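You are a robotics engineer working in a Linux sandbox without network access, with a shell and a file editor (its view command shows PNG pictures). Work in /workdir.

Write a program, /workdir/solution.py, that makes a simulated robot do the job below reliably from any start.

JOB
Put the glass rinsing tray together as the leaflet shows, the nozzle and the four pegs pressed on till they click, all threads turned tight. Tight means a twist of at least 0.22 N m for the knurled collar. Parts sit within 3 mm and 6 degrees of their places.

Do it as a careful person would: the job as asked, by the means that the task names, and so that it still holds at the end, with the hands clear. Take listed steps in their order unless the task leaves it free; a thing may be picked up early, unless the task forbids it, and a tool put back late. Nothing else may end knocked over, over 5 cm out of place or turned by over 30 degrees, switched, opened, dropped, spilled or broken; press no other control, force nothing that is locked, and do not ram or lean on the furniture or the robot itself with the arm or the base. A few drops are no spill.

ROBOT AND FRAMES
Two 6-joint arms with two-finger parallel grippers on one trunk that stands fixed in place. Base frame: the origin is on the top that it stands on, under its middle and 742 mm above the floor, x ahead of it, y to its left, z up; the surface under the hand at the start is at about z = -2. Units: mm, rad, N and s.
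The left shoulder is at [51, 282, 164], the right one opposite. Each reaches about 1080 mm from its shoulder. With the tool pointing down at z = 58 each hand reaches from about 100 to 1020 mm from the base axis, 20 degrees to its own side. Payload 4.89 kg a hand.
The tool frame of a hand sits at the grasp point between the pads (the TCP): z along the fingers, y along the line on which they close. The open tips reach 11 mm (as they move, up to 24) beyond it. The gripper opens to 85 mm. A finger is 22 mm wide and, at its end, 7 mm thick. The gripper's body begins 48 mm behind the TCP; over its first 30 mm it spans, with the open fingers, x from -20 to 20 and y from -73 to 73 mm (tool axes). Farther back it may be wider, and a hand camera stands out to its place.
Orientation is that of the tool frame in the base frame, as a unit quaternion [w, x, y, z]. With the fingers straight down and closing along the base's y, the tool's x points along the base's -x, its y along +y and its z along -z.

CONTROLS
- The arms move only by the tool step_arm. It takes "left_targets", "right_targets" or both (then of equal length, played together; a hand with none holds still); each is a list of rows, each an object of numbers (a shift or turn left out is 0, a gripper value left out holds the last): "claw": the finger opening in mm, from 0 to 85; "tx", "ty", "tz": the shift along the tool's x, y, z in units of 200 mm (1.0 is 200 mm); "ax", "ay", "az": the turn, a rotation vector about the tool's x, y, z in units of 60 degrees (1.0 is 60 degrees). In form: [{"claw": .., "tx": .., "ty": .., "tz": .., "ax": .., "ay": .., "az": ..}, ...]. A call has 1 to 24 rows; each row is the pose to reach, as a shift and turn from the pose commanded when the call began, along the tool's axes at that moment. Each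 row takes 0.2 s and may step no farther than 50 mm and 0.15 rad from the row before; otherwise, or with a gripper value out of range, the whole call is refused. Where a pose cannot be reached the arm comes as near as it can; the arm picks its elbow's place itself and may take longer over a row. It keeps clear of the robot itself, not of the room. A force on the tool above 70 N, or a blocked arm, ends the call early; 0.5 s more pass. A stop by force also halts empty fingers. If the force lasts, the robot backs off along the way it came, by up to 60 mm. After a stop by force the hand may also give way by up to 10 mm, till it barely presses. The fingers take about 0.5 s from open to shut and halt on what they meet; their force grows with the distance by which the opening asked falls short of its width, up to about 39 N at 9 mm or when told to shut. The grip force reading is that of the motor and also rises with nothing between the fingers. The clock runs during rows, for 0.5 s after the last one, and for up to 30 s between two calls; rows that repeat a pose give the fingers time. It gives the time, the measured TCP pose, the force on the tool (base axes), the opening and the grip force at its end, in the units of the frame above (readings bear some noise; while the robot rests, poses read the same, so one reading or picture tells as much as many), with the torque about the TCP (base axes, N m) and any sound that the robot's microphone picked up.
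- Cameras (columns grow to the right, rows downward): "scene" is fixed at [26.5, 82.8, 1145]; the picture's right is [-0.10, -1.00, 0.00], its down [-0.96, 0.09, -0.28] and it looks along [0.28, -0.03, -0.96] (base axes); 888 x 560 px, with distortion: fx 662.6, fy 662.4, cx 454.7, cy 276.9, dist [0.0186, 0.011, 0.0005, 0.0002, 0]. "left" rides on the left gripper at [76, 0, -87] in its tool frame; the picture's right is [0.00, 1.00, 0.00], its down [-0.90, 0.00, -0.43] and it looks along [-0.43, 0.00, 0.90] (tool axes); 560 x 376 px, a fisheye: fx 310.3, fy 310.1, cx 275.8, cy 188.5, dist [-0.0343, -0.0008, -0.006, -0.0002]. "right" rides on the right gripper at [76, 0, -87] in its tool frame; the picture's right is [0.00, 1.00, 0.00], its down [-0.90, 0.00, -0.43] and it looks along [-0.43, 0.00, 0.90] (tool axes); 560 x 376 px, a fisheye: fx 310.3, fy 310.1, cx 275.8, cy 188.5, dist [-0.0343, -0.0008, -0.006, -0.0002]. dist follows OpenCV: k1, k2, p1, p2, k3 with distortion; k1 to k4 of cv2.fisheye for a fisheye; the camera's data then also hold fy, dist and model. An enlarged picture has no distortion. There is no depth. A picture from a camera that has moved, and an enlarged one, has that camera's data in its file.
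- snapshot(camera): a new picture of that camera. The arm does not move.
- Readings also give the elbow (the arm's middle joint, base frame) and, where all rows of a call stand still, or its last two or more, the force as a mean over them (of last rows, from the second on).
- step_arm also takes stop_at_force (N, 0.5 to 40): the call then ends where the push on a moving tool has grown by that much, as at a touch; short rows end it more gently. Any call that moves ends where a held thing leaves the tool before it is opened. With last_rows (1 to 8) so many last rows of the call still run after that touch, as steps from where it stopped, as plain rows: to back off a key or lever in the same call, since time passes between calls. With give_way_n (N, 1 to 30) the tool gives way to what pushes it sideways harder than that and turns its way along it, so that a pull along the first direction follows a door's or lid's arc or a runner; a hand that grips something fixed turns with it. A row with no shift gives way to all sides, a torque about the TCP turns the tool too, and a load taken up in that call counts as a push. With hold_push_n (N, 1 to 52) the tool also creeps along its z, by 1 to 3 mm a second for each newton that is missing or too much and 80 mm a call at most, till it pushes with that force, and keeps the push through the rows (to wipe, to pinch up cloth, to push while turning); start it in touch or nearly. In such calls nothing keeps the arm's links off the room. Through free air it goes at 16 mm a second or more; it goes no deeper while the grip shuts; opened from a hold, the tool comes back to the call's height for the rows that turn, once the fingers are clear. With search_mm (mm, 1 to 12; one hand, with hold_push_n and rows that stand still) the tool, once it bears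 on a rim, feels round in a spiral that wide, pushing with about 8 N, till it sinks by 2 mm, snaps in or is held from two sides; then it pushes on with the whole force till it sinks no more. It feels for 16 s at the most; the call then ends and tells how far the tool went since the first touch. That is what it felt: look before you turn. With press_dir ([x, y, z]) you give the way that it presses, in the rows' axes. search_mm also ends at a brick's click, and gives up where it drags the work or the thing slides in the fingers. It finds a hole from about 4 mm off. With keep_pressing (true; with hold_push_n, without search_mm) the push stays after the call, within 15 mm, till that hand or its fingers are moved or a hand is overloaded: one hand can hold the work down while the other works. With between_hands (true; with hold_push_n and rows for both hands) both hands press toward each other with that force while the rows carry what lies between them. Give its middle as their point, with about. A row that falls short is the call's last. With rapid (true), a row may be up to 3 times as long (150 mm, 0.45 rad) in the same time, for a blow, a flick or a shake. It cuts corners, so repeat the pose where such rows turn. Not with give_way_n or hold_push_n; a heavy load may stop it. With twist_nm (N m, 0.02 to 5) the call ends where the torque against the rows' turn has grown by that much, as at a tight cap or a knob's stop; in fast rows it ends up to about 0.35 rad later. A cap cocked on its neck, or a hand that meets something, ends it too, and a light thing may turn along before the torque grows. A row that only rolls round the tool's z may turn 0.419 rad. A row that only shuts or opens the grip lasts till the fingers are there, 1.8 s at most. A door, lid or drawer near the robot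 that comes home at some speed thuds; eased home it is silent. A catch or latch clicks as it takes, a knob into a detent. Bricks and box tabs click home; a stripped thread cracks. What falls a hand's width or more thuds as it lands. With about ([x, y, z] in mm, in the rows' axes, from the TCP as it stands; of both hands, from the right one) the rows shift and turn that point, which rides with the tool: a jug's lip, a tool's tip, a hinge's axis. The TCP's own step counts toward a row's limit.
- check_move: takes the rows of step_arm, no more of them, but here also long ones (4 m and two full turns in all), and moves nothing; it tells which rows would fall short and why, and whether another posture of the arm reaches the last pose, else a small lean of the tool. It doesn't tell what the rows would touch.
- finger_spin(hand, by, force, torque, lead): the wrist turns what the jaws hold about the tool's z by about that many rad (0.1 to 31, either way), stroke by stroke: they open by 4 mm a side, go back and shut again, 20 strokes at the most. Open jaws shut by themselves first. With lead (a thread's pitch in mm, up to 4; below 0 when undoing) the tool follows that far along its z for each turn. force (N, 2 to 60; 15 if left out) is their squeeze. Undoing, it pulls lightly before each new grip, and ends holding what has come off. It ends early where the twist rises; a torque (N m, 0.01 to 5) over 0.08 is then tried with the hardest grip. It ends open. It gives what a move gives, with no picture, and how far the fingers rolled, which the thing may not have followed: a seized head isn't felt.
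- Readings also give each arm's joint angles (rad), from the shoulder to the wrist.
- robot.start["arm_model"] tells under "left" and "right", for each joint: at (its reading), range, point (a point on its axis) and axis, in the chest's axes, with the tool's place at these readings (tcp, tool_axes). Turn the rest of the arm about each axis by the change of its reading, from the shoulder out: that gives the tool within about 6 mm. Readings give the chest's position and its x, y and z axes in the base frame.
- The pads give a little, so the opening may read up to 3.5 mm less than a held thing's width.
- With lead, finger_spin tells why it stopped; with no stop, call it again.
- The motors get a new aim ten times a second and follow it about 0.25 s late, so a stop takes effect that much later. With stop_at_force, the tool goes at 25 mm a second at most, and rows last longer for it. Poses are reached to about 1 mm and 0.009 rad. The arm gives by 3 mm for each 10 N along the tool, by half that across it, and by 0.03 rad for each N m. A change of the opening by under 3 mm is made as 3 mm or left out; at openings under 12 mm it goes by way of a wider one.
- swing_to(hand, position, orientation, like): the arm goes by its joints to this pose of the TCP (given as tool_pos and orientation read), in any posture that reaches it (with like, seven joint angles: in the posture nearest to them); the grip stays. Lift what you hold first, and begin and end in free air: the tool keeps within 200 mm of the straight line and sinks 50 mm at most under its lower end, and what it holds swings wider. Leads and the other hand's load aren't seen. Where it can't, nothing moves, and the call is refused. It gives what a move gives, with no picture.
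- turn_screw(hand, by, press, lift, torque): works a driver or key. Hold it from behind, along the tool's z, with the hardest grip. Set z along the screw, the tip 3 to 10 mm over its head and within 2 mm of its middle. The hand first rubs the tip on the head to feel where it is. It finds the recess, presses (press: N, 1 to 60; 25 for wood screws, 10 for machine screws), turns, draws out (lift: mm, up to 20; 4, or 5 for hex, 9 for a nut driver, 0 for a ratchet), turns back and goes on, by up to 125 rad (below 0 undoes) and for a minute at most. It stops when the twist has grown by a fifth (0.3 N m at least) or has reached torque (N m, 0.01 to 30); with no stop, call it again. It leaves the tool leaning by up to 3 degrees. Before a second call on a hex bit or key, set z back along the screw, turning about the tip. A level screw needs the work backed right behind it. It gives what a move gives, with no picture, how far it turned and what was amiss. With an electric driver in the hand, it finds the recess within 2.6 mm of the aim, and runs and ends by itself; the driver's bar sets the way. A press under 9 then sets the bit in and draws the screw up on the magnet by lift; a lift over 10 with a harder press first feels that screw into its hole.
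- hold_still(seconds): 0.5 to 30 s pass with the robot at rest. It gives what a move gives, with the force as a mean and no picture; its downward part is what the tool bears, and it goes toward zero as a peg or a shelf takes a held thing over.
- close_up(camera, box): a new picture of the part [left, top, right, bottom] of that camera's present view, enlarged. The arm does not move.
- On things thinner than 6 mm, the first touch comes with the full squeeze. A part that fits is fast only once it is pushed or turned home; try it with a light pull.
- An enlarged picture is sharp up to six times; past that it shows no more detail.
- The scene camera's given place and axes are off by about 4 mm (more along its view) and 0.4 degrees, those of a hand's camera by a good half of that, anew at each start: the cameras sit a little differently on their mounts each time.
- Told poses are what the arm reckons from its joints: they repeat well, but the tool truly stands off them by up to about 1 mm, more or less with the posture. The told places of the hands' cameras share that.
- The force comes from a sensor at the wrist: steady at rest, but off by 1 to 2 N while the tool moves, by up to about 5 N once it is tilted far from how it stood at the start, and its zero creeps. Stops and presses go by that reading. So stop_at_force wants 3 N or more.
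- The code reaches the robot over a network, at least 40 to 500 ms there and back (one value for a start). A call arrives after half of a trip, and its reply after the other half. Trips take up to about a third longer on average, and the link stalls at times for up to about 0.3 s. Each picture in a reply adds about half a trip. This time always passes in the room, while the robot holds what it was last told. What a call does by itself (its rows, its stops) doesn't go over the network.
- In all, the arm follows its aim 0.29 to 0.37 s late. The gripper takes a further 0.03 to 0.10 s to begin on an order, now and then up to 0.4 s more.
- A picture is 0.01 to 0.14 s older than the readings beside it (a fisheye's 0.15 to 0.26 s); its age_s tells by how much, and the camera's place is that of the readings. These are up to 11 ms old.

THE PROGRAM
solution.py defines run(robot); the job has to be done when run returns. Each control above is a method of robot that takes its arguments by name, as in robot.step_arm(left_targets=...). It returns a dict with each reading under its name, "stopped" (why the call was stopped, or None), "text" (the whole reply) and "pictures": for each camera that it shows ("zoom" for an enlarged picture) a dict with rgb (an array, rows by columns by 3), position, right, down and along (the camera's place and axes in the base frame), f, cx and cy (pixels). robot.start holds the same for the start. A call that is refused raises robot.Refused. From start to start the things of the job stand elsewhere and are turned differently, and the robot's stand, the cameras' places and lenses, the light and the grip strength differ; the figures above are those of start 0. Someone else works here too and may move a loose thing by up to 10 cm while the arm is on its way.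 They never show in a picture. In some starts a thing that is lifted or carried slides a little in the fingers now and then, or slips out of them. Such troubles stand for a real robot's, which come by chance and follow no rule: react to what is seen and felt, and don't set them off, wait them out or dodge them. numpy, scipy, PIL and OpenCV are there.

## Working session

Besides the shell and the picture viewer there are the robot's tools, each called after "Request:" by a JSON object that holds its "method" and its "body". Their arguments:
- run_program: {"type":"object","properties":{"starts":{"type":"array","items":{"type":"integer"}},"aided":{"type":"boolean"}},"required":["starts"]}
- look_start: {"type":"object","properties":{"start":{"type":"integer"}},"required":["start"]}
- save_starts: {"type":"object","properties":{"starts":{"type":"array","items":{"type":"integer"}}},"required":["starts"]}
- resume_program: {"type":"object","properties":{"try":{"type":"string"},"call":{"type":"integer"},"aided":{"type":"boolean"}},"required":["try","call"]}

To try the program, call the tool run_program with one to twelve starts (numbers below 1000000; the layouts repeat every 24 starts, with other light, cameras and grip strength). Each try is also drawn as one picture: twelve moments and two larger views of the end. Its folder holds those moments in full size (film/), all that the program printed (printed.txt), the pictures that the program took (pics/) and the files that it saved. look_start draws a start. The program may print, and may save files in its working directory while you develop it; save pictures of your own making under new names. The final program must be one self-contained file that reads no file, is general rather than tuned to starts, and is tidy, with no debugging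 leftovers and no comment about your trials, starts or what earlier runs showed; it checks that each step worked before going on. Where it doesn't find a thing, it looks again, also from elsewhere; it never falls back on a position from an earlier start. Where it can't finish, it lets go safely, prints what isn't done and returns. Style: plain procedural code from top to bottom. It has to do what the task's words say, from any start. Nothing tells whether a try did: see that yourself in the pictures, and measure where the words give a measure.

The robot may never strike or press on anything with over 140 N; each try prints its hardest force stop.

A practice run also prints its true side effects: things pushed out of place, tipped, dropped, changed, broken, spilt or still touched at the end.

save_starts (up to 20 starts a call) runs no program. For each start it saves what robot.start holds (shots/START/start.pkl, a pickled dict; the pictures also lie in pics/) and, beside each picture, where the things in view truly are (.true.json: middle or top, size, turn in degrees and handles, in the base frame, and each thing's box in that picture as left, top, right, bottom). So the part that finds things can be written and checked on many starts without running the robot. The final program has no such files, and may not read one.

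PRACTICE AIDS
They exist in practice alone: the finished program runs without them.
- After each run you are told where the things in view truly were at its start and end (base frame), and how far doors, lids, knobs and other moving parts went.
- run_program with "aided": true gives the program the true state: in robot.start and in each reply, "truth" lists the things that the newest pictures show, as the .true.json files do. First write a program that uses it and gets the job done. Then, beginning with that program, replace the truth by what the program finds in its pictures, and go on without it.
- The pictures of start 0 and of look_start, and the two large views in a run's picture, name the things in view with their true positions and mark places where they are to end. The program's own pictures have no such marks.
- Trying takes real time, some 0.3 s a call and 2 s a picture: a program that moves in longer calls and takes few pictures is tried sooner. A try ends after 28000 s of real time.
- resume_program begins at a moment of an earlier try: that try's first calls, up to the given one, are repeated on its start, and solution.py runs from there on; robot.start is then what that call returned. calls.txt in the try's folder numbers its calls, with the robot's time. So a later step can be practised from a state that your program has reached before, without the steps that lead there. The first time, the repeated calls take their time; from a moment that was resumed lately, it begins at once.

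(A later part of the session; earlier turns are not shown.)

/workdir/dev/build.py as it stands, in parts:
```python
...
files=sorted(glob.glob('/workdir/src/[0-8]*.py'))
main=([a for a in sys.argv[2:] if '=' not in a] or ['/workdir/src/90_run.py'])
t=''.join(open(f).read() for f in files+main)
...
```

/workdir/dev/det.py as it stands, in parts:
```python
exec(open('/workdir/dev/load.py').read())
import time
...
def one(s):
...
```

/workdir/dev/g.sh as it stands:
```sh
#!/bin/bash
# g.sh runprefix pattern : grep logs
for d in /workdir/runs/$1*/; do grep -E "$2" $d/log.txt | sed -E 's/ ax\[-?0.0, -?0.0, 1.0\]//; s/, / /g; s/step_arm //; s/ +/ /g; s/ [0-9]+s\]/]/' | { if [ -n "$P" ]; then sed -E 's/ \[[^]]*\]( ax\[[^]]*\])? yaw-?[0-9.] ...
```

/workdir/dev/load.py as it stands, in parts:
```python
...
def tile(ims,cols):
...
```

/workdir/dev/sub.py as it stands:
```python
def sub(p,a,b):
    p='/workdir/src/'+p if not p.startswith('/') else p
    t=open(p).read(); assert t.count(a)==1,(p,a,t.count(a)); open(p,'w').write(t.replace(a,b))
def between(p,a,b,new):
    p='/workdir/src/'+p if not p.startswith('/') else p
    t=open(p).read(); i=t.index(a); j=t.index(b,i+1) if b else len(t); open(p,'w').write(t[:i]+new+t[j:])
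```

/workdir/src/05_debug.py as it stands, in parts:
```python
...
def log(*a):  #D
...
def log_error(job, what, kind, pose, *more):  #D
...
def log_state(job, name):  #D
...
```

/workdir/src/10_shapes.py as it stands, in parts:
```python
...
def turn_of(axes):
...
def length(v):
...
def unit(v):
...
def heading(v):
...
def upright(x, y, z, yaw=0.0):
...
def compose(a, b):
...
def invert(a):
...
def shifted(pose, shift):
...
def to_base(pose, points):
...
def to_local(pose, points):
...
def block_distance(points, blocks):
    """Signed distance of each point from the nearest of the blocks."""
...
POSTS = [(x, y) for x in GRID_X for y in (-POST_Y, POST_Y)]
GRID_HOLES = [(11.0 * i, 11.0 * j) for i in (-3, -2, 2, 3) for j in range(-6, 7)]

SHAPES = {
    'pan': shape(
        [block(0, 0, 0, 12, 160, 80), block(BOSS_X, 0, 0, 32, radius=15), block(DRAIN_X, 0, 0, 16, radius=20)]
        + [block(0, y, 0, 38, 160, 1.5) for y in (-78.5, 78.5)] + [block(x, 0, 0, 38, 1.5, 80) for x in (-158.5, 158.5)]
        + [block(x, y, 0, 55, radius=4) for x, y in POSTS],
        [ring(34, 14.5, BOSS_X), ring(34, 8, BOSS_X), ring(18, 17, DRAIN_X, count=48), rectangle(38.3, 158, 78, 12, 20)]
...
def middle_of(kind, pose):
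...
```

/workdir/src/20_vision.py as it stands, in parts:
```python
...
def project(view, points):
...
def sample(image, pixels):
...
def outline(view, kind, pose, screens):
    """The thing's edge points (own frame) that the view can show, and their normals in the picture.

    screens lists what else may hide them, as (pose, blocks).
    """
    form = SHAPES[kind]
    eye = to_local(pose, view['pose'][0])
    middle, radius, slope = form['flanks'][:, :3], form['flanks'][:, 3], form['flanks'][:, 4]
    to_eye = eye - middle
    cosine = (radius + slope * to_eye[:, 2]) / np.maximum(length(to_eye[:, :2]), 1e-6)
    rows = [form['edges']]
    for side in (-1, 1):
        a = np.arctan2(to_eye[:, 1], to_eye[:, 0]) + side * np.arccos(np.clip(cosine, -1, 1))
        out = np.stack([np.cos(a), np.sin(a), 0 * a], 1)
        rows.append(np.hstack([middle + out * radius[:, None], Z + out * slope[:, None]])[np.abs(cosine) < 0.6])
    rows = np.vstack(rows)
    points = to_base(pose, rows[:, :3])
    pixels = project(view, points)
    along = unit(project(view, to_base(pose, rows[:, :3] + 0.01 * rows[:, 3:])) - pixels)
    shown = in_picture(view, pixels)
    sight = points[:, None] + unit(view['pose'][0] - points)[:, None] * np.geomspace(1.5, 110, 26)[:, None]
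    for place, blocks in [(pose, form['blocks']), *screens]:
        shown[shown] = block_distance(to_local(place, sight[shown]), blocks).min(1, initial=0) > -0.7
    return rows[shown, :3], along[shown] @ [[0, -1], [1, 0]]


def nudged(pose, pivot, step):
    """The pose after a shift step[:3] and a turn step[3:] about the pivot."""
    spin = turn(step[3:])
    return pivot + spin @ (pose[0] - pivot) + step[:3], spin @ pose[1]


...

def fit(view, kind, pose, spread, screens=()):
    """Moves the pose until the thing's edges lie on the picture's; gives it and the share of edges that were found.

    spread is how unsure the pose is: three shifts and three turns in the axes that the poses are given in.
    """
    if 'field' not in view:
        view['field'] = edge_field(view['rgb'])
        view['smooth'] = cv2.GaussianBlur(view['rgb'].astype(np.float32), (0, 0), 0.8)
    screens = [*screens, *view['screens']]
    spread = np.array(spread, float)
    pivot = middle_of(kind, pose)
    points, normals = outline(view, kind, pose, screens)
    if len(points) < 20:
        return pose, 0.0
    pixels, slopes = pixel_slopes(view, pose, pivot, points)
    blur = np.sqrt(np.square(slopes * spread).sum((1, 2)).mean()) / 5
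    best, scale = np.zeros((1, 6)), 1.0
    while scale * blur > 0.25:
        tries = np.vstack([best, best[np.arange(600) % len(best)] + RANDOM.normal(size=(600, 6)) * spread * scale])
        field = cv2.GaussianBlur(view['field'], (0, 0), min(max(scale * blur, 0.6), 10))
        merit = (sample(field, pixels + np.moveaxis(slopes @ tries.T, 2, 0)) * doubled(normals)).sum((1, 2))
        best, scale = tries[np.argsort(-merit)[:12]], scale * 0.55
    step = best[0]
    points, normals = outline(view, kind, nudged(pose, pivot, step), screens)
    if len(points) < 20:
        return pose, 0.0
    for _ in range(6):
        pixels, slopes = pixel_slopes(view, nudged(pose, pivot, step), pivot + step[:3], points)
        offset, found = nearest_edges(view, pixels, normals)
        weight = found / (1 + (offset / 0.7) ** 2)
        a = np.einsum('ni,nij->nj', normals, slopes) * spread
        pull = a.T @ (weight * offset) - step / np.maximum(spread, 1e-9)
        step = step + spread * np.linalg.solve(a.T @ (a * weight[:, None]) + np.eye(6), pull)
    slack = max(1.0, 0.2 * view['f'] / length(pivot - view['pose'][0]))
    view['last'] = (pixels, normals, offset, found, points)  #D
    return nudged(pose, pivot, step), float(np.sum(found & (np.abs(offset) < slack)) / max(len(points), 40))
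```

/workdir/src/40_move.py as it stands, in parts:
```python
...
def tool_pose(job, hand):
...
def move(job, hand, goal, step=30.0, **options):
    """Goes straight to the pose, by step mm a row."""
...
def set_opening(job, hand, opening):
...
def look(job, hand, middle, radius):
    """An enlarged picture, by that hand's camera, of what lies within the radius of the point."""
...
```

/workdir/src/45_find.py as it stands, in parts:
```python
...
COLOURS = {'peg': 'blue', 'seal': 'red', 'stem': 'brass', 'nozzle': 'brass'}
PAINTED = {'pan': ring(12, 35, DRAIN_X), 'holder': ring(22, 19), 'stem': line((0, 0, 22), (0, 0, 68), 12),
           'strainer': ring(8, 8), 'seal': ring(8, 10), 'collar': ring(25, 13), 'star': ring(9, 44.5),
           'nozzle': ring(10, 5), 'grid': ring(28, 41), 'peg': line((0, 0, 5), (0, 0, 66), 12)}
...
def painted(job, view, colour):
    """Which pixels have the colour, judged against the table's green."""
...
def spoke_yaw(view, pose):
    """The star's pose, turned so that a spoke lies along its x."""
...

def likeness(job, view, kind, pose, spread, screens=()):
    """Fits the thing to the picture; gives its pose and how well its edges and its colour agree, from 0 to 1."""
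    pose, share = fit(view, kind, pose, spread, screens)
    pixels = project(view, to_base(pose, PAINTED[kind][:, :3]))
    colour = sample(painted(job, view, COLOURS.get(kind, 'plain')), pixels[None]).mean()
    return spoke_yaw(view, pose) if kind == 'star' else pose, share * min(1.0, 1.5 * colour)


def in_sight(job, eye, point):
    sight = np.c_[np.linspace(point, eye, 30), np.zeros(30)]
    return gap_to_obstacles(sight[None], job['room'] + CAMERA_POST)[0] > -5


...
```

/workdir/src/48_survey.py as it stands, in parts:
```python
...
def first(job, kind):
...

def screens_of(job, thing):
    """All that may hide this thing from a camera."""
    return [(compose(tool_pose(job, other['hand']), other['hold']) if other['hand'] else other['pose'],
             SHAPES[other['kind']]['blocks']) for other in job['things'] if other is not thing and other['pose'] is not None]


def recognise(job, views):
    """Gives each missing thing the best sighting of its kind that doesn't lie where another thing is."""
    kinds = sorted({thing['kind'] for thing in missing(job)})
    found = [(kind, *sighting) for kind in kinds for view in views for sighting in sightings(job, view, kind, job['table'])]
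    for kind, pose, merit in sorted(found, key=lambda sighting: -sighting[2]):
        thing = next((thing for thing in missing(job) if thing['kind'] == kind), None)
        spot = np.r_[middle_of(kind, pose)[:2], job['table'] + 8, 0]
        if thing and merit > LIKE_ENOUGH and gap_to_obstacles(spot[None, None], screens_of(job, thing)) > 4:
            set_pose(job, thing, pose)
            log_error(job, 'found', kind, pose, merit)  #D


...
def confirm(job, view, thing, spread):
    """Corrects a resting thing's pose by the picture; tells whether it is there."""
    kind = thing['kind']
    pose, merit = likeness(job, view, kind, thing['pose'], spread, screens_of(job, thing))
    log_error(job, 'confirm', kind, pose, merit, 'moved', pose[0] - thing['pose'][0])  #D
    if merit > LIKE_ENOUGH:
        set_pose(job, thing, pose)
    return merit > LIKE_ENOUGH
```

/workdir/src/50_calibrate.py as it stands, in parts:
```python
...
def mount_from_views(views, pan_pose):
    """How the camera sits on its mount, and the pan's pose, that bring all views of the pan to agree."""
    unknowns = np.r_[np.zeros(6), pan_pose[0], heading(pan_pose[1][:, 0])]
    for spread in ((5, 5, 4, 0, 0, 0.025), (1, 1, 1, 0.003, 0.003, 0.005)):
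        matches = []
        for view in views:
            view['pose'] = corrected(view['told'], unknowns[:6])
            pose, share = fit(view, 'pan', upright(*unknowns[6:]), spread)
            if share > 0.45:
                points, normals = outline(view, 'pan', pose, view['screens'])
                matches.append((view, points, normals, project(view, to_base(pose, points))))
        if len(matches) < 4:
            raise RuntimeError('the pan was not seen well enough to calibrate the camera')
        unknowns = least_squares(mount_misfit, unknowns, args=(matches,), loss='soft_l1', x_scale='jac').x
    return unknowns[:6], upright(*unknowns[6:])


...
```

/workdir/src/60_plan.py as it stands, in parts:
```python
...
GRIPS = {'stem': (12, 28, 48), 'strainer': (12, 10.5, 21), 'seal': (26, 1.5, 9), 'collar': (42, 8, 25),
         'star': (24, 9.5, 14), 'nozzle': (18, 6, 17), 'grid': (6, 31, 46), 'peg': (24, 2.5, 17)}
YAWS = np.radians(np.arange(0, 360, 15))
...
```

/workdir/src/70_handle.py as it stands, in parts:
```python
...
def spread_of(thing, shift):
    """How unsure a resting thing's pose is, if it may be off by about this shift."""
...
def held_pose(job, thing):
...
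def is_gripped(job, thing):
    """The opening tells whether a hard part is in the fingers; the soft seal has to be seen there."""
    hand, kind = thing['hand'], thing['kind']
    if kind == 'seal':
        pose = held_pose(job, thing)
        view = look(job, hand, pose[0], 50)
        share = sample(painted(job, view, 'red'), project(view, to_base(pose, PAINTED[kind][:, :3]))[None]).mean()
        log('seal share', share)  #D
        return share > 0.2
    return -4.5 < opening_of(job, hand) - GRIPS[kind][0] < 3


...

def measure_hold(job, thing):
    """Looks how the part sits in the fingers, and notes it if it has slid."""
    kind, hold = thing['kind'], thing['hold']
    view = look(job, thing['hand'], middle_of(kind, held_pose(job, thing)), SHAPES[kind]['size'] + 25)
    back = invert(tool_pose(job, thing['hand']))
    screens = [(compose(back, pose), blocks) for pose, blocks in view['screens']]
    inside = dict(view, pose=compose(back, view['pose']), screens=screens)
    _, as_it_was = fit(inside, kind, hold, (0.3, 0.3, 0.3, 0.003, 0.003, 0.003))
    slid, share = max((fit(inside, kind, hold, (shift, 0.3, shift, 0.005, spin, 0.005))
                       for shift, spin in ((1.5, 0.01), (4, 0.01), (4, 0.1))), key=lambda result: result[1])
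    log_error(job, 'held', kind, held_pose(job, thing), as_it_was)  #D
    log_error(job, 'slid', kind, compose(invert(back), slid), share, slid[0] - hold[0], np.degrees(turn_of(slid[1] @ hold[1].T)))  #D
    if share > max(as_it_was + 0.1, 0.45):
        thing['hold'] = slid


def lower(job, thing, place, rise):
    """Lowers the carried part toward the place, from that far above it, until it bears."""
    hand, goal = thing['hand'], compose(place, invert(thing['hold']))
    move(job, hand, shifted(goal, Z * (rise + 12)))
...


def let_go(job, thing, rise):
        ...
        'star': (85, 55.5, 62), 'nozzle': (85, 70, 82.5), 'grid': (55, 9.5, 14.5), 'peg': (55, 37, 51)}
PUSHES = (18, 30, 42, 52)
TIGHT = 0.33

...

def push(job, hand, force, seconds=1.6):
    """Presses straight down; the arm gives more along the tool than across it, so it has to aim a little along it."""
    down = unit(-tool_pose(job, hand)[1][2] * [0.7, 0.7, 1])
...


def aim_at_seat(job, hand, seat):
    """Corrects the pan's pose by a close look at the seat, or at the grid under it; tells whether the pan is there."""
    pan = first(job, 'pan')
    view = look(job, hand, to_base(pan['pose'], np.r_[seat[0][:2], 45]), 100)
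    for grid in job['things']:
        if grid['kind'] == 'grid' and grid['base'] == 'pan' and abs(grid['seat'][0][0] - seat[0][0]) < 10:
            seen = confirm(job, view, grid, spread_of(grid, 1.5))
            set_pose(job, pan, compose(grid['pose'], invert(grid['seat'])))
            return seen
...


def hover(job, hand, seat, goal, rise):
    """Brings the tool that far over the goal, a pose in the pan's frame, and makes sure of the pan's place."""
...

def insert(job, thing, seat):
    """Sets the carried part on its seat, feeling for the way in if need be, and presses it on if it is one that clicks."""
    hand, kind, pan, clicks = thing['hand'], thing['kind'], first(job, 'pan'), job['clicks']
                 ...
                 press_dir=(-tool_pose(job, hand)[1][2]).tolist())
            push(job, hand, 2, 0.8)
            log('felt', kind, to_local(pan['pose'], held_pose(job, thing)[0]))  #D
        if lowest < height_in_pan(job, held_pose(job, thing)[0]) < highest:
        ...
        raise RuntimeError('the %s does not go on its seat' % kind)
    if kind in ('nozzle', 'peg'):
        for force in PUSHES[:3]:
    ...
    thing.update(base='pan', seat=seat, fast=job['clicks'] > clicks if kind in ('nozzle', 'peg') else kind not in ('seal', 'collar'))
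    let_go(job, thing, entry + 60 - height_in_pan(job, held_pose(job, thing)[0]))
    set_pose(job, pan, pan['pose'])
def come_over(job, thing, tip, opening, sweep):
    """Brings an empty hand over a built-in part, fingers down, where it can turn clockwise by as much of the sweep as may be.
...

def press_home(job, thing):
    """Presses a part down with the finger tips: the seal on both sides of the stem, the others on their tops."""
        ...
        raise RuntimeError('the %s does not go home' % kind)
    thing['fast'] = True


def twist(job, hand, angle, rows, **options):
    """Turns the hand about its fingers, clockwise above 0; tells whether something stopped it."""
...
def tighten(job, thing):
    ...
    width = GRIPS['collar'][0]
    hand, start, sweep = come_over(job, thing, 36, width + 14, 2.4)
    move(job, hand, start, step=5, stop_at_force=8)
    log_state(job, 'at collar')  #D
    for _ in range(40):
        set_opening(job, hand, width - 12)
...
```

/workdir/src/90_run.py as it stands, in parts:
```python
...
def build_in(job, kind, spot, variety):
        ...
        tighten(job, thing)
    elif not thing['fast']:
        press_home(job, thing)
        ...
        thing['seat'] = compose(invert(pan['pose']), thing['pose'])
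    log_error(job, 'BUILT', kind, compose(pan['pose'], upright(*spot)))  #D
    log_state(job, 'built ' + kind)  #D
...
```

```bash
cd /workdir && cat > /tmp/e.py <<'E'
import sys; sys.path.insert(0,'/workdir/dev')
from sub import *
sub('10_shapes.py',"for i in (-3, -2, 2, 3) for j in range(-6, 7)]","for i in (-3, -2, -1, 1, 2, 3) for j in range(-6, 7) if abs(i) > 1 or abs(j) < 4]")
between('20_vision.py',"    sight = points[:, None] + unit","def nudged",'''    rays = view['pose'][0] - points
    far = np.maximum(length(rays)[:, None] - np.arange(40, 150, 5), 110)
    distances = np.hstack([np.tile(np.geomspace(1.5, 110, 26), (len(rays), 1)), far])
    sight = points[:, None] + unit(rays)[:, None] * distances[..., None]
    for place, blocks in screens:
        shown[shown] = block_distance(to_local(place, sight[shown]), blocks).min(1, initial=0) > -0.7
    return rows[shown, :3], along[shown] @ [[0, -1], [1, 0]]


def outlines(view, parts, pose, screens):
    """The same for parts (kind, seat) that move as one."""
    screens = [(compose(pose, seat), SHAPES[kind]['blocks']) for kind, seat in parts] + [*screens, *view['screens']]
    points, normals = zip(*(outline(view, kind, compose(pose, seat), screens) for kind, seat in parts))
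    return np.vstack([to_base(seat, own) for (_, seat), own in zip(parts, points)]), np.vstack(normals)


''')
sub('20_vision.py',"def fit(view, kind, pose, spread, screens=()):","def fit(view, kind, pose, spread, screens=(), riders=()):")
sub('20_vision.py',"given in.\n","given in.\n    riders are the parts (kind, seat) that are fast on the thing.\n")
sub('20_vision.py',"""    screens = [*screens, *view['screens']]
    spread = np.array(spread, float)""","""    parts, spread = [(kind, upright(0, 0, 0)), *riders], np.array(spread, float)""")
sub('20_vision.py',"points, normals = outline(view, kind, pose, screens)","points, normals = outlines(view, parts, pose, screens)")
sub('20_vision.py',"outline(view, kind, nudged(pose, pivot, step), screens)","outlines(view, parts, nudged(pose, pivot, step), screens)")
sub('20_vision.py',"max(1.0, 0.2 * view","max(1.2, 0.25 * view")
sub('50_calibrate.py',"outline(view, 'pan', pose, view['screens'])","outlines(view, [('pan', upright(0, 0, 0))], pose, ())")
between('45_find.py',"def likeness(","def in_sight",'''def colour_share(job, view, kind, pose):
    pixels = project(view, to_base(pose, PAINTED[kind][:, :3]))
    return sample(painted(job, view, COLOURS.get(kind, 'plain')), pixels[None]).mean()


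def likeness(job, view, kind, pose, spread, screens=(), riders=()):
    """Fits the thing to the picture; gives its pose and how well its edges and its colour agree, from 0 to 1."""
    pose, share = fit(view, kind, pose, spread, screens, riders)
    colour = np.clip(1.5 * colour_share(job, view, kind, pose), 0 if kind in COLOURS or not screens else 1, 1)
    return spoke_yaw(view, pose) if kind == 'star' else pose, share * colour


''')
between('48_survey.py',"def screens_of","def recognise",'''def rides_on(part, thing):
    return part['fast'] and part['base'] == thing['kind']


def screens_of(job, thing):
    """All else that may hide this thing from a camera."""
    return [(compose(tool_pose(job, other['hand']), other['hold']) if other['hand'] else other['pose'],
             SHAPES[other['kind']]['blocks']) for other in job['things']
            if other is not thing and other['pose'] is not None and not rides_on(other, thing)]


''')
sub('48_survey.py',"""    kind = thing['kind']
    pose, merit = likeness(job, view, kind, thing['pose'], spread, screens_of(job, thing))""","""    kind = thing['kind']
    riders = [(part['kind'], part['seat']) for part in job['things'] if rides_on(part, thing)]
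    pose, merit = likeness(job, view, kind, thing['pose'], spread, screens_of(job, thing), riders)""")
between('70_handle.py',"        view = look(job, hand, pose[0], 50)","    return -4.5","        return colour_share(job, look(job, hand, pose[0], 50), kind, pose) > 0.2\n")
between('70_handle.py',"def measure_hold","def lower",'''def measure_hold(job, thing):
    """Looks how the part sits in the fingers, and notes it if it has slid."""
    kind, tool = thing['kind'], tool_pose(job, thing['hand'])
    view = look(job, thing['hand'], middle_of(kind, held_pose(job, thing)), SHAPES[kind]['size'] + 25)
    pads = upright(*tool[0], heading(tool[1][:, 1]) - np.pi / 2)
    back = invert(pads)
    view.update(pose=compose(back, view['pose']), screens=[(compose(back, pose), blocks) for pose, blocks in view['screens']])
    pose = compose(back, held_pose(job, thing))
    best = fit(view, kind, pose, (0.3, 0.3, 0.1, 0.005, 0.005, 0.003))[1]
    log_error(job, 'held', kind, held_pose(job, thing), best)  #D
    for across, down, spin in ((0.2, 4, 0.02), (3, 5, 0.1)):
        slid, share = fit(view, kind, pose, (across, 0.3, down, 0.005, spin, 0.005))
        if share > max(best + 0.12, 0.45):
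            best, thing['hold'] = share, compose(invert(tool), compose(pads, slid))
            log_error(job, 'slid', kind, held_pose(job, thing), share, slid[0] - pose[0], np.degrees(turn_of(slid[1] @ pose[1].T)))  #D


''')
between('70_handle.py',"def push(","def hover",'''def aim_at_seat(job, hand, seat):
    """Corrects the pan's pose by a close look; tells whether the pan is there."""
    pan = first(job, 'pan')
    return confirm(job, look(job, hand, to_base(pan['pose'], np.r_[seat[0][:2], 45]), 120), pan, spread_of(pan, 1))


''')
sub('70_handle.py',"PUSHES = (18, 30, 42, 52)\n","HARDEST_PUSH = 56.0\n")
sub('70_handle.py',"""feeling for the way in if need be, and presses it on if it is one that clicks.""","feeling for the way in if need be.")
sub('70_handle.py',"        measure_hold(job, thing)\n","        if kind != 'seal':\n            measure_hold(job, thing)\n")
sub('70_handle.py',"            push(job, hand, 2, 0.8)\n","")
between('70_handle.py',"    if kind in ('nozzle', 'peg'):","    let_go(job, thing, entry","    thing.update(base='pan', seat=seat, fast=kind in ('nozzle', 'peg') and job['clicks'] > clicks)\n")
between('70_handle.py',"def press_home","def twist",'''def lean_of(job, hand, thing):
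    """How far aside the top of a part stands that sits loose on its pin."""
    kind, pose = thing['kind'], shifted(thing['pose'], 6 * Z)
    view = look(job, hand, middle_of(kind, pose), 60)
    leaning, share = fit(view, kind, pose, (2, 2, 0.2, 0.06, 0.06, 0), screens_of(job, thing))
    log_error(job, 'leaning', kind, leaning, share)  #D
    top = Z * SHAPES[kind]['height']
    return (to_base(leaning, top) - to_base(pose, top)) * [1, 1, 0] * (share > 0.35)


def press_home(job, thing):
    """Presses a part down with the finger tips: the seal on both sides of the stem, the others on their tops.

    The push grows step by step, and each step takes back what the arm has given sideways, so the part goes on straight.
    """
    kind, clicks = thing['kind'], job['clicks']
    hand, goal, _ = come_over(job, thing, thing['seat'][0][2] + SHAPES[kind]['height'], 16.5 if kind == 'seal' else 0, 0)
    above, unloaded = tool_pose(job, hand), job['now'][hand + '_force'][2]
    aside = lean_of(job, hand, thing) if kind == 'peg' else np.zeros(3)
    move(job, hand, shifted(above, aside))
    if move(job, hand, shifted(goal, aside - 6 * Z), step=2.5, stop_at_force=4):
        thing.update(base=None, seat=None, pose=None)
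        job['lost_at'] = goal[0]
        raise RuntimeError('the %s is not on its seat' % kind)
    for _ in range(30):
        short, force = tool_pose(job, hand)[0][2] - goal[0][2], job['now'][hand + '_force'][2] - unloaded
        if job['clicks'] > clicks or force > HARDEST_PUSH or kind == 'seal' and short < 0.7 and force > 20:
            break
        move(job, hand, shifted(goal, Z * (short - 2)))
    log('pressed', kind, force, tool_pose(job, hand)[0] - goal[0], job['clicks'] - clicks, aside)  #D
    move(job, hand, shifted(above, 25 * Z), step=8)
    if job['clicks'] == clicks and short > 0.8:
        raise RuntimeError('the %s does not go home' % kind)


''')
between('70_handle.py',"    for _ in range(40):",None,'''    for _ in range(int(45 / sweep)):
        set_opening(job, hand, width - 12)
        if twist(job, hand, sweep, 24, twist_nm=0.12):
            break
        set_opening(job, hand, width + 14)
        twist(job, hand, -sweep, 5)
        move(job, hand, start)
    log_state(job, 'snug')  #D
    for _ in range(15):
        twist(job, hand, 0.025, 3, hold_push_n=12)
        reached = job['now'][hand + '_torque'][2] - untwisted
        if reached > TIGHT:
            break
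    log('tight', reached)  #D
    move(job, hand, shifted(tool_pose(job, hand), 3 * Z))
    set_opening(job, hand, width + 14)
    move(job, hand, shifted(tool_pose(job, hand), 75 * Z), step=15)
    if reached < TIGHT:
        raise RuntimeError('the collar did not get tight')
''')
sub('70_handle.py',"width + 14, 2.4)\n","width + 14, 1.6)\n")
sub('70_handle.py',"    log_state(job, 'at collar')  #D\n","    untwisted = job['now'][hand + '_torque'][2]\n")
sub('90_run.py',"    log_error(job, 'BUILT'","    thing['fast'] = True\n    log_error(job, 'BUILT'")
E
python3 /tmp/e.py; python3 dev/build.py dev; cat dev/det.py | head -30; OMP_NUM_THREADS=1 python3 dev/det.py 2>&1 | cut -c1-200 | tail -26
```

```text
1450 lines
exec(open('/workdir/dev/load.py').read())
import time
from multiprocessing import Pool
cv2.setNumThreads(1)
def one(s):
    t0=time.time()
    V=views(survey_run(s));T=truths(V);V=V[:22]
    job=dict(table=-5.0,table_tint={h:table_tint([v for v in V if v['hand']==h]) for h in SIDE})
    measure_room(job,V)
    L=[t for t in T if t['name']=='leaflet'][0]
    w=job['room'][0][0];lf=job['room'][1][0];Lp=true_pose(L)
    out='%d wall %.0f %.0f gap %.0f leaf %s %.0f |'%(s,w[0][0],np.degrees(heading(w[1][:,0])),-to_local(w,to_base(Lp,np.array([[-210,76,0],[210,76,0],[0,96,0]])))[:,0].max(),to_local(Lp,lf[0])[:2].round(),np.degrees(heading(lf[1][:,0]))-L['yaw'])
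    for k in ('pan','holder','strainer','seal','collar','star','nozzle','grid','peg'):
        S=[x for v in V for x in sightings(job,v,k,-5.0)]
        C=np.array([t['centre'] for t in T if NAMES.get(t['name'])==k])
        good=[[] for c in C];bad=[0]
        for p,a in S:
            d=length((middle_of(k,p)-C)[:,:2])
            (good[d.argmin()] if d.min()<12 else bad).append(a)
        out+=' %s %d/%d'%(k[:4],100*min(max(g+[0]) for g in good),100*max(bad))
    return out+' %.0fs'%(time.time()-t0),cv2.resize(255*job['green'].T[::-1,::-1],None,fx=.5,fy=.5)
if __name__=='__main__':
    R=Pool(2).map(one,[int(a) for a in sys.argv[1:]] or range(24,48))
    for r in R: print(r[0])
    cv2.imwrite('v/a.png',tile([cv2.cvtColor(r[1],cv2.COLOR_GRAY2BGR) for r in R],6))
Traceback (most recent call last):
  File "/workdir/dev/det.py", line 14, in one
    S=[x for v in V for x in sightings(job,v,k,-5.0)]
                             ~~~~~~~~~^^^^^^^^^^^^^^
  File "/workdir/src/45_find.py", line 158, in sightings
    found.append(likeness(job, view, kind, pose, (shift, shift, job['table_spread'], 0, 0, spin)))
                                                                ~~~^^^^^^^^^^^^^^^^
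KeyError: 'table_spread'
"""

The above exception was the direct cause of the following exception:

Traceback (most recent call last):
  File "/workdir/dev/det.py", line 23, in <module>
    R=Pool(2).map(one,[int(a) for a in sys.argv[1:]] or range(24,48))
KeyError: 'table_spread'
```

Request:
{"method": "run_program", "body": {"starts": [5,9,12,16], "aided": true}}

```text
start 5: the program ran to its end; ended at 750 s after 473 calls; force stops 0; side effects: none; picture: runs/017_start5/film.png
truly, at the start (base frame, mm): rinser pan middle [258.0, 49.0, 19.0], turned -15.0 degrees; drain strainer middle [470.0, 116.0, 2.0], turned -15.0 degrees; valve stem middle [410.0, -438.0, 34.0], turned -100.0 degrees; red seal middle [169.0, -109.0, -4.0], turned 139.0 degrees; black rinser star middle [349.0, -184.0, -2.0], turned 25.0 degrees; drip grid middle [310.0, 251.0, 14.0], turned -81.0 degrees; drip grid middle [315.0, 421.0, 14.0], turned 41.0 degrees; knurled collar middle [542.0, -283.0, 4.0], turned -84.0 degrees; spray nozzle middle [448.0, 386.0, 2.0], turned 165.0 degrees; blue glass peg middle [360.0, -313.0, 1.0], turned 42.0 degrees; blue glass peg middle [225.0, -237.0, 1.0], turned 32.0 degrees; blue glass peg middle [470.0, -283.0, 1.0], turned -137.0 degrees; blue glass peg middle [520.0, -412.0, 1.0], turned 22.0 degrees; leaflet middle [618.0, -8.0, 124.0], turned -88.0 degrees; stem holder middle [410.0, -438.0, 2.0], turned -100.0 degrees
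truly, at the end (base frame, mm): rinser pan middle [258.0, 49.0, 19.0], turned -15.0 degrees; drain strainer middle [244.0, 52.0, 14.0], turned -36.0 degrees; valve stem middle [350.0, 22.0, 40.0], turned -34.0 degrees; red seal middle [351.0, 22.0, 30.0], turned 163.0 degrees; black rinser star middle [349.0, 22.0, 57.0], turned 49.0 degrees; drip grid middle [310.0, 251.0, 14.0], turned -81.0 degrees; drip grid middle [315.0, 421.0, 14.0], turned 41.0 degrees; knurled collar middle [350.0, 23.0, 27.0], turned -58.0 degrees; spray nozzle middle [448.0, 386.0, 2.0], turned 165.0 degrees; blue glass peg middle [360.0, -313.0, 1.0], turned 42.0 degrees; blue glass peg middle [225.0, -237.0, 1.0], turned 32.0 degrees; blue glass peg middle [470.0, -283.0, 1.0], turned -137.0 degrees; blue glass peg middle [520.0, -412.0, 1.0], turned 22.0 degrees; stem holder middle [410.0, -438.0, 2.0], turned -100.0 degrees
At the star: the star does not go home
At the star: the star does not go home
At the star: the star does not go home
Not done: star, nozzle, grid, grid, peg, peg, peg, peg

start 9: the program ran to its end; ended at 761 s after 483 calls; force stops 1, the hardest at 70 N; side effects: none; picture: runs/017_start9/film.png
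truly, at the start (base frame, mm): rinser pan middle [253.0, 21.0, 26.0], turned -168.0 degrees; drain strainer middle [384.0, 224.0, 9.0], turned -85.0 degrees; valve stem middle [291.0, -404.0, 41.0], turned -88.0 degrees; black rinser star middle [525.0, -314.0, 5.0], turned -164.0 degrees; drip grid middle [119.0, 230.0, 21.0], turned -33.0 degrees; drip grid middle [310.0, 391.0, 21.0], turned -30.0 degrees; knurled collar middle [149.0, -179.0, 11.0], turned -47.0 degrees; spray nozzle middle [238.0, 266.0, 9.0], turned 17.0 degrees; blue glass peg middle [235.0, -203.0, 8.0], turned -110.0 degrees; blue glass peg middle [433.0, -121.0, 8.0], turned 91.0 degrees; blue glass peg middle [402.0, -334.0, 8.0], turned -20.0 degrees; blue glass peg middle [389.0, -214.0, 8.0], turned -38.0 degrees; leaflet middle [604.0, -2.0, 131.0], turned -88.0 degrees; stem holder middle [291.0, -404.0, 9.0], turned -88.0 degrees
truly, at the end (base frame, mm): rinser pan middle [253.0, 22.0, 26.0], turned -168.0 degrees; drain strainer middle [267.0, 25.0, 21.0], turned -118.0 degrees; valve stem middle [158.0, 3.0, 47.0], turned -46.0 degrees; black rinser star middle [157.0, 3.0, 64.0], turned -105.0 degrees; drip grid middle [119.0, 230.0, 21.0], turned -33.0 degrees; drip grid middle [310.0, 391.0, 21.0], turned -30.0 degrees; knurled collar middle [159.0, 3.0, 35.0], turned -55.0 degrees; spray nozzle middle [238.0, 266.0, 9.0], turned 17.0 degrees; blue glass peg middle [235.0, -203.0, 8.0], turned -110.0 degrees; blue glass peg middle [433.0, -121.0, 8.0], turned 91.0 degrees; blue glass peg middle [402.0, -334.0, 8.0], turned -20.0 degrees; blue glass peg middle [389.0, -214.0, 8.0], turned -38.0 degrees; stem holder middle [291.0, -404.0, 9.0], turned -88.0 degrees
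At the star: the star does not go home
At the star: the star does not go home
At the star: the star does not go home
Not done: star, nozzle, grid, grid, peg, peg, peg, peg

start 12: the program ran to its end; ended at 734 s after 472 calls; force stops 0; side effects: none; picture: runs/017_start12/film.png
truly, at the start (base frame, mm): rinser pan middle [257.0, 64.0, 25.0], turned -161.0 degrees; drain strainer middle [262.0, 247.0, 8.0], turned -62.0 degrees; valve stem middle [398.0, -384.0, 40.0], turned -79.0 degrees; red seal middle [428.0, -187.0, 2.0], turned -73.0 degrees; black rinser star middle [136.0, -271.0, 5.0], turned 55.0 degrees; drip grid middle [499.0, 342.0, 21.0], turned -69.0 degrees; drip grid middle [197.0, 431.0, 21.0], turned -173.0 degrees; knurled collar middle [557.0, -333.0, 10.0], turned 89.0 degrees; spray nozzle middle [301.0, 359.0, 8.0], turned -130.0 degrees; blue glass peg middle [303.0, -221.0, 8.0], turned 141.0 degrees; blue glass peg middle [334.0, -119.0, 8.0], turned -93.0 degrees; blue glass peg middle [319.0, -377.0, 8.0], turned -17.0 degrees; blue glass peg middle [469.0, -338.0, 8.0], turned 150.0 degrees; leaflet middle [567.0, 22.0, 130.0], turned -82.0 degrees; stem holder middle [398.0, -384.0, 9.0], turned -79.0 degrees
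truly, at the end (base frame, mm): rinser pan middle [256.0, 63.0, 25.0], turned -161.0 degrees; drain strainer middle [270.0, 69.0, 20.0], turned -88.0 degrees; valve stem middle [165.0, 31.0, 46.0], turned 7.0 degrees; red seal middle [165.0, 32.0, 36.0], turned -20.0 degrees; black rinser star middle [164.0, 30.0, 64.0], turned 77.0 degrees; drip grid middle [499.0, 342.0, 21.0], turned -69.0 degrees; drip grid middle [197.0, 431.0, 21.0], turned -173.0 degrees; knurled collar middle [166.0, 32.0, 34.0], turned 94.0 degrees; spray nozzle middle [301.0, 359.0, 8.0], turned -130.0 degrees; blue glass peg middle [303.0, -221.0, 8.0], turned 141.0 degrees; blue glass peg middle [334.0, -119.0, 8.0], turned -93.0 degrees; blue glass peg middle [319.0, -377.0, 8.0], turned -17.0 degrees; blue glass peg middle [469.0, -338.0, 8.0], turned 150.0 degrees; stem holder middle [398.0, -384.0, 9.0], turned -79.0 degrees
At the star: the star is not in the fingers
At the star: the star does not go home
At the star: the star does not go home
Not done: star, nozzle, grid, grid, peg, peg, peg, peg

start 16: the program ran to its end; ended at 823 s after 471 calls; force stops 0; side effects: none; picture: runs/017_start16/film.png
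truly, at the start (base frame, mm): rinser pan middle [253.0, 62.0, 24.0], turned -171.0 degrees; drain strainer middle [460.0, 389.0, 7.0], turned 131.0 degrees; valve stem middle [320.0, -301.0, 39.0], turned -111.0 degrees; red seal middle [438.0, -83.0, 1.0], turned -102.0 degrees; black rinser star middle [357.0, -155.0, 4.0], turned 178.0 degrees; drip grid middle [375.0, 278.0, 20.0], turned 177.0 degrees; drip grid middle [332.0, 459.0, 20.0], turned 51.0 degrees; knurled collar middle [91.0, -211.0, 9.0], turned -117.0 degrees; spray nozzle middle [134.0, 186.0, 7.0], turned -122.0 degrees; blue glass peg middle [358.0, -67.0, 7.0], turned 93.0 degrees; blue glass peg middle [554.0, -339.0, 7.0], turned 167.0 degrees; blue glass peg middle [316.0, -399.0, 7.0], turned -103.0 degrees; blue glass peg middle [418.0, -242.0, 7.0], turned -69.0 degrees; leaflet middle [576.0, 114.0, 129.0], turned -89.0 degrees; stem holder middle [320.0, -301.0, 8.0], turned -111.0 degrees
truly, at the end (base frame, mm): rinser pan middle [252.0, 62.0, 24.0], turned -171.0 degrees; drain strainer middle [267.0, 64.0, 19.0], turned 81.0 degrees; valve stem middle [157.0, 46.0, 45.0], turned -52.0 degrees; red seal middle [157.0, 47.0, 35.0], turned -82.0 degrees; black rinser star middle [157.0, 46.0, 63.0], turned -103.0 degrees; drip grid middle [375.0, 278.0, 20.0], turned 177.0 degrees; drip grid middle [332.0, 459.0, 20.0], turned 51.0 degrees; knurled collar middle [157.0, 47.0, 33.0], turned -85.0 degrees; spray nozzle middle [134.0, 186.0, 7.0], turned -122.0 degrees; blue glass peg middle [358.0, -67.0, 7.0], turned 93.0 degrees; blue glass peg middle [554.0, -339.0, 7.0], turned 167.0 degrees; blue glass peg middle [316.0, -399.0, 7.0], turned -103.0 degrees; blue glass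 peg middle [418.0, -242.0, 7.0], turned -69.0 degrees
At the star: the star does not go home
At the star: the star does not go home
At the star: the star does not go home
Not done: star, nozzle, grid, grid, peg, peg, peg, peg
```

```bash
cd /workdir && python3 - <<'E'
import sys; sys.path.insert(0,'/workdir/dev')
from sub import *
sub('90_run.py',"elif not thing['fast']:","elif kind in ('seal', 'nozzle', 'peg') and not thing['fast']:")
sub('/workdir/dev/det.py',"table=-5.0,","table=-5.0,table_spread=3.0,")
E
P=1 dev/g.sh 017 'lowered|felt|pressed seal|tight|heard|slid|BUILT (collar|seal)'; grep -n -B9 -A6 'not in the fingers' runs/017_start12/log.txt | cut -c1-200; grep -B6 '70 N\|above 70\|too' runs/017_start9/log.txt | cut -c1-160 | head -8;  OMP_NUM_THREADS=1 python3 dev/det.py 2>&1 | cut -d'|' -f2 | tail -26
```

```text
12 [137 v41] lowered stem [95.67 0.21 12.4]
12 [188 v49] lowered strainer [-15.39 0.22 11.95]
12 [242 v58] lowered seal [95.82 -0.44 57.41]
12 [267 v59] pressed seal 21.0 [-0.0 -0.25 -0.07] 0 [0.0 0.0 0.0]
12 [274 v61] BUILT seal ERR [-1.1 0.4 0.3] tilt 0 yaw -19.0
12 [297 v66] lowered collar [95.65 -0.57 32.39]
12 [298 v66] felt collar [95.68 0.33 30.2]
12 [371 v67] tight 0.34
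12 [380 v69] BUILT collar ERR [-1.4 0.4 -0.2] tilt 0 yaw 94.0
12 [422 v78] slid star 0.89 [-0.31 0.01 1.05] [-0.17 0.13 -0.0] ERR [-0.6 -0.2 1.2] tilt 0 yaw 78.0
12 [424 v78] lowered star [96.14 0.59 59.44]
16 [138 v41] lowered stem [95.64 -0.41 12.26]
16 [190 v49] lowered strainer [-15.09 -0.12 12.07]
16 [243 v58] lowered seal [95.63 -0.32 52.02]
16 [266 v59] pressed seal 21.4 [-0.33 -0.15 -0.09] 0 [0.0 0.0 0.0]
16 [273 v61] BUILT seal ERR [-1.2 -2.1 -0.2] tilt 0 yaw -81.0
16 [298 v66] lowered collar [95.91 -0.69 29.12]
16 [367 v67] tight 0.37
16 [376 v69] BUILT collar ERR [0.5 -0.2 -0.3] tilt 0 yaw -85.0
16 [400 v74] lowered star [96.11 0.2 58.97]
5 [136 v41] slid stem 0.74 [-0.65 0.32 -2.45] [-0.2 1.0 0.0] ERR [-0.5 -0.7 0.1] tilt 0 yaw -33.0
5 [138 v41] lowered stem [95.47 -0.18 30.44]
5 [139 v41] felt stem [95.61 -1.5 12.46]
5 [191 v49] lowered strainer [-14.58 -1.08 11.78]
5 [243 v58] lowered seal [95.75 -0.04 54.73]
5 [268 v59] pressed seal 23.8 [-0.35 0.22 0.17] 0 [0.0 0.0 0.0]
5 [275 v61] BUILT seal ERR [-0.3 0.4 -0.2] tilt 0 yaw 165.0
5 [299 v66] lowered collar [95.73 0.42 29.43]
5 [369 v67] tight 0.34
5 [378 v69] BUILT collar ERR [0.7 0.2 0.6] tilt 0 yaw -58.0
5 [400 v74] lowered star [96.43 0.16 59.58]
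9 [138 v41] lowered stem [95.65 -0.13 11.73]
9 [189 v49] lowered strainer [-15.11 0.03 11.54]
9 [243 v58] lowered seal [95.04 -1.11 53.7]
9 [274 v59] pressed seal 22.6 [0.31 0.35 0.61] 0 [0.0 0.0 0.0]
9 [281 v61] BUILT seal ERR [0.4 -0.5 -1.1] tilt 0 yaw 12.0
9 [304 v66] lowered collar [96.11 0.72 30.18]
9 [380 v67] tight 0.41
9 [389 v69] BUILT collar ERR [-0.5 0.0 -0.4] tilt 0 yaw -55.0
9 [413 v74] lowered star [95.73 -0.42 59.49]
340-[388 v71 649s]    . step_arm right 3  [143.1, -225.2, 243.0] F [-0.3, 0.0, -0.2] T [0.02, -0.02, 0.03] w 42.4 0.1
341-[389 v71 652s]    . step_arm right 20  [148.9, -241.4, 149.3] F [0.0, -0.5, -0.4] T [0.07, 0.02, 0.01] w 42.4 0.0
342-[390 v71 654s]    . step_arm right 14  [140.6, -257.8, 86.7] F [0.0, -0.6, 0.6] T [0.11, 0.01, 0.02] w 42.4 0.0
343-[392 v72 656s] confirm star [135.8, -270.84, -2.16] ax[0.0, 0.0, 1.0] yaw-6.1 0.83 moved [0.52, 0.44, 0.0] ERR [-0.2, 0.2, -0.2] tilt 0 yaw 55.0
344-[393 v72 657s]    . step_arm right 1  [139.6, -259.8, 77.0] F [0.2, -0.1, 0.4] T [0.05, 0.03, 0.0] w 42.4 0.1
345-[394 v72 658s]    . step_arm right 9 {'stop_at_force': 8} [136.6, -269.7, 35.3] F [0.4, -0.4, 0.3] T [0.08, 0.07, -0.02] w 42.4 0.1
346-[395 v72 661s]    . step_arm right 3  [137.0, -269.5, 37.8] F [0.8, -0.4, 1.0] T [0.07, 0.1, -0.03] w 12.5 0.1
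347-[395 v72 661s]    ! stopped in row 3 (right hand): the held thing left the tool; the commanded pose is now the measured one | 
348-[396 v72 662s]    . step_arm right 5  [136.5, -269.7, 87.1] F [0.5, -0.2, -1.0] T [-0.01, 0.1, -0.01] w 12.5 0.1
349:[396 v72 662s] TROUBLE star the star is not in the fingers
350-[396 v72 662s] ===== trouble
351-[397 v72 663s]    . step_arm left 1  [449.9, 523.2, 412.7] F [-0.3, 1.1, -0.7] T [-0.14, -0.05, -0.02] w 85.3 0.1
352-[398 v72 665s]    . step_arm right 6  [136.7, -269.4, 148.6] F [-0.3, 0.2, -0.7] T [-0.03, -0.02, 0.01] w 12.5 0.0
353-[399 v72 666s]    . step_arm right 5  [154.7, -238.1, 327.6] F [0.6, 0.3, -0.2] T [-0.06, 0.09, 0.03] w 12.5 0.0
354-[401 v73 668s] found star [135.63, -271.91, -2.16] ax[0.0, 0.0, 1.0] yaw-5.6 0.88 ERR [-0.4, 0.1, -0.2] tilt 0 yaw 55.0
355-[401 v73 669s] plan star 6.83 right [-0.6, -0.25, 1.65, 1.4, 1.57, 0.0] [2.05, 3.55, 35.9] ax[-0.25, -0.433, -0.866] yaw-120.0
[131 v39 206s]    . step_arm right 5  [291.6, -404.1, 106.6] F [0.0, -0.1, -0.6] T [0.03, 0.0, 0.0] w 12.1 51.1
[132 v39 209s]    . step_arm right 12  [160.1, 1.8, 109.0] F [0.2, -0.5, -0.3] T [0.11, 0.03, 0.01] w 12.1 51.0
[134 v40 210s] confirm pan [253.37, 21.9, -1.7] ax[0.0, 0.0, 1.0] yaw-168.0 0.89 moved [-0.28, 0.21, 0.19] ERR [0.4, 0.9, -0.2] tilt 0 yaw -168.0
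[136 v41 212s] held stem [159.83, 1.4, 57.33] ax[0.003, -0.002, 1.0] yaw41.8 0.71 ERR [-0.1, 0.3, -0.2] tilt 0 yaw -48.0
[137 v41 213s]    . step_arm right 1  [159.8, 2.2, 96.3] F [0.6, 0.0, -0.2] T [0.02, 0.1, 0.02] w 12.1 51.0
[138 v41 217s]    . step_arm right 20 {'stop_at_force': 5} [160.0, 2.5, 61.8] F [0.6, -0.2, 1.3] T [0.08, 0.08, 0.03] w 12.1 50.4
[138 v41 217s]    ! stopped in row 20 (right hand): the force on the tool changed by as much as was asked; the commanded pose now lies on the row's line, as far
--
 pan 99/35 hold 100/40 stra 87/41 seal 98/0 coll 100/55 star 96/26 nozz 91/49 grid 99/15 peg 77/37 18s
 pan 93/31 hold 100/39 stra 87/52 seal 100/0 coll 100/54 star 96/21 nozz 93/52 grid 99/26 peg 75/33 18s
 pan 97/36 hold 95/27 stra 86/38 seal 97/0 coll 100/64 star 98/21 nozz 85/51 grid 99/17 peg 79/38 14s
 pan 97/43 hold 100/39 stra 90/42 seal 96/0 coll 100/70 star 99/25 nozz 92/62 grid 100/13 peg 73/35 16s
 pan 99/39 hold 100/60 stra 90/45 seal 99/0 coll 100/68 star 88/30 nozz 87/61 grid 100/21 peg 74/53 15s
 pan 96/32 hold 95/29 stra 89/46 seal 97/0 coll 100/63 star 96/32 nozz 93/50 grid 100/20 peg 79/20 18s
 pan 97/43 hold 100/35 stra 86/49 seal 96/0 coll 98/59 star 98/27 nozz 92/52 grid 100/18 peg 71/46 11s
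 pan 98/38 hold 100/21 stra 86/54 seal 98/0 coll 100/67 star 98/19 nozz 89/50 grid 100/18 peg 78/10 12s
 pan 97/36 hold 100/29 stra 86/50 seal 96/0 coll 100/57 star 97/21 nozz 89/50 grid 99/18 peg 75/26 12s
 pan 96/9 hold 100/45 stra 90/47 seal 95/0 coll 100/68 star 91/35 nozz 93/51 grid 100/16 peg 70/47 11s
 pan 97/34 hold 100/37 stra 90/47 seal 98/0 coll 100/64 star 96/27 nozz 93/56 grid 95/15 peg 73/0 11s
 pan 95/35 hold 100/37 stra 88/42 seal 95/0 coll 100/64 star 94/27 nozz 92/61 grid 100/13 peg 65/24 11s
 pan 91/16 hold 100/43 stra 90/62 seal 95/0 coll 100/64 star 89/22 nozz 76/38 grid 96/17 peg 73/27 11s
 pan 95/36 hold 100/18 stra 90/37 seal 99/0 coll 100/64 star 93/26 nozz 85/48 grid 99/13 peg 68/40 11s
 pan 97/41 hold 100/24 stra 90/45 seal 99/0 coll 100/70 star 87/31 nozz 94/57 grid 100/15 peg 67/25 13s
 pan 99/37 hold 100/32 stra 84/39 seal 97/0 coll 98/67 star 93/23 nozz 87/62 grid 100/23 peg 71/35 12s
 pan 94/11 hold 100/45 stra 89/52 seal 100/0 coll 100/66 star 98/30 nozz 94/54 grid 100/12 peg 78/6 11s
 pan 95/28 hold 100/54 stra 90/45 seal 95/0 coll 100/66 star 92/25 nozz 84/53 grid 99/14 peg 79/56 12s
 pan 99/37 hold 100/29 stra 90/41 seal 93/0 coll 100/62 star 97/21 nozz 91/54 grid 100/16 peg 80/41 11s
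 pan 96/29 hold 100/33 stra 90/46 seal 95/0 coll 100/70 star 90/23 nozz 85/52 grid 95/18 peg 71/50 16s
 pan 98/39 hold 100/50 stra 88/52 seal 98/0 coll 100/61 star 96/20 nozz 85/55 grid 97/14 peg 79/20 16s
 pan 100/37 hold 100/46 stra 89/49 seal 100/0 coll 100/68 star 95/19 nozz 90/53 grid 98/38 peg 64/37 12s
 pan 96/27 hold 100/42 stra 89/38 seal 96/0 coll 100/65 star 99/17 nozz 84/50 grid 98/13 peg 74/32 16s
 pan 98/39 hold 100/29 stra 91/52 seal 100/0 coll 100/66 star 99/35 nozz 88/61 grid 100/30 peg 69/34 14s
```

```bash
cd /workdir && python3 - <<'E'
import sys; sys.path.insert(0,'/workdir/dev')
from sub import *
sub('60_plan.py',"'star': (24, 9.5, 14)","'star': (24, 8.3, 14)")
sub('70_handle.py',"HARDEST_PUSH = 56.0","HARDEST_PUSH = 52.0")
sub('70_handle.py',"Z * (short - 2)))","Z * (short - (2 if force < 30 else 1.2))))")
E
python3 dev/build.py dev
```

```text
1450 lines
```

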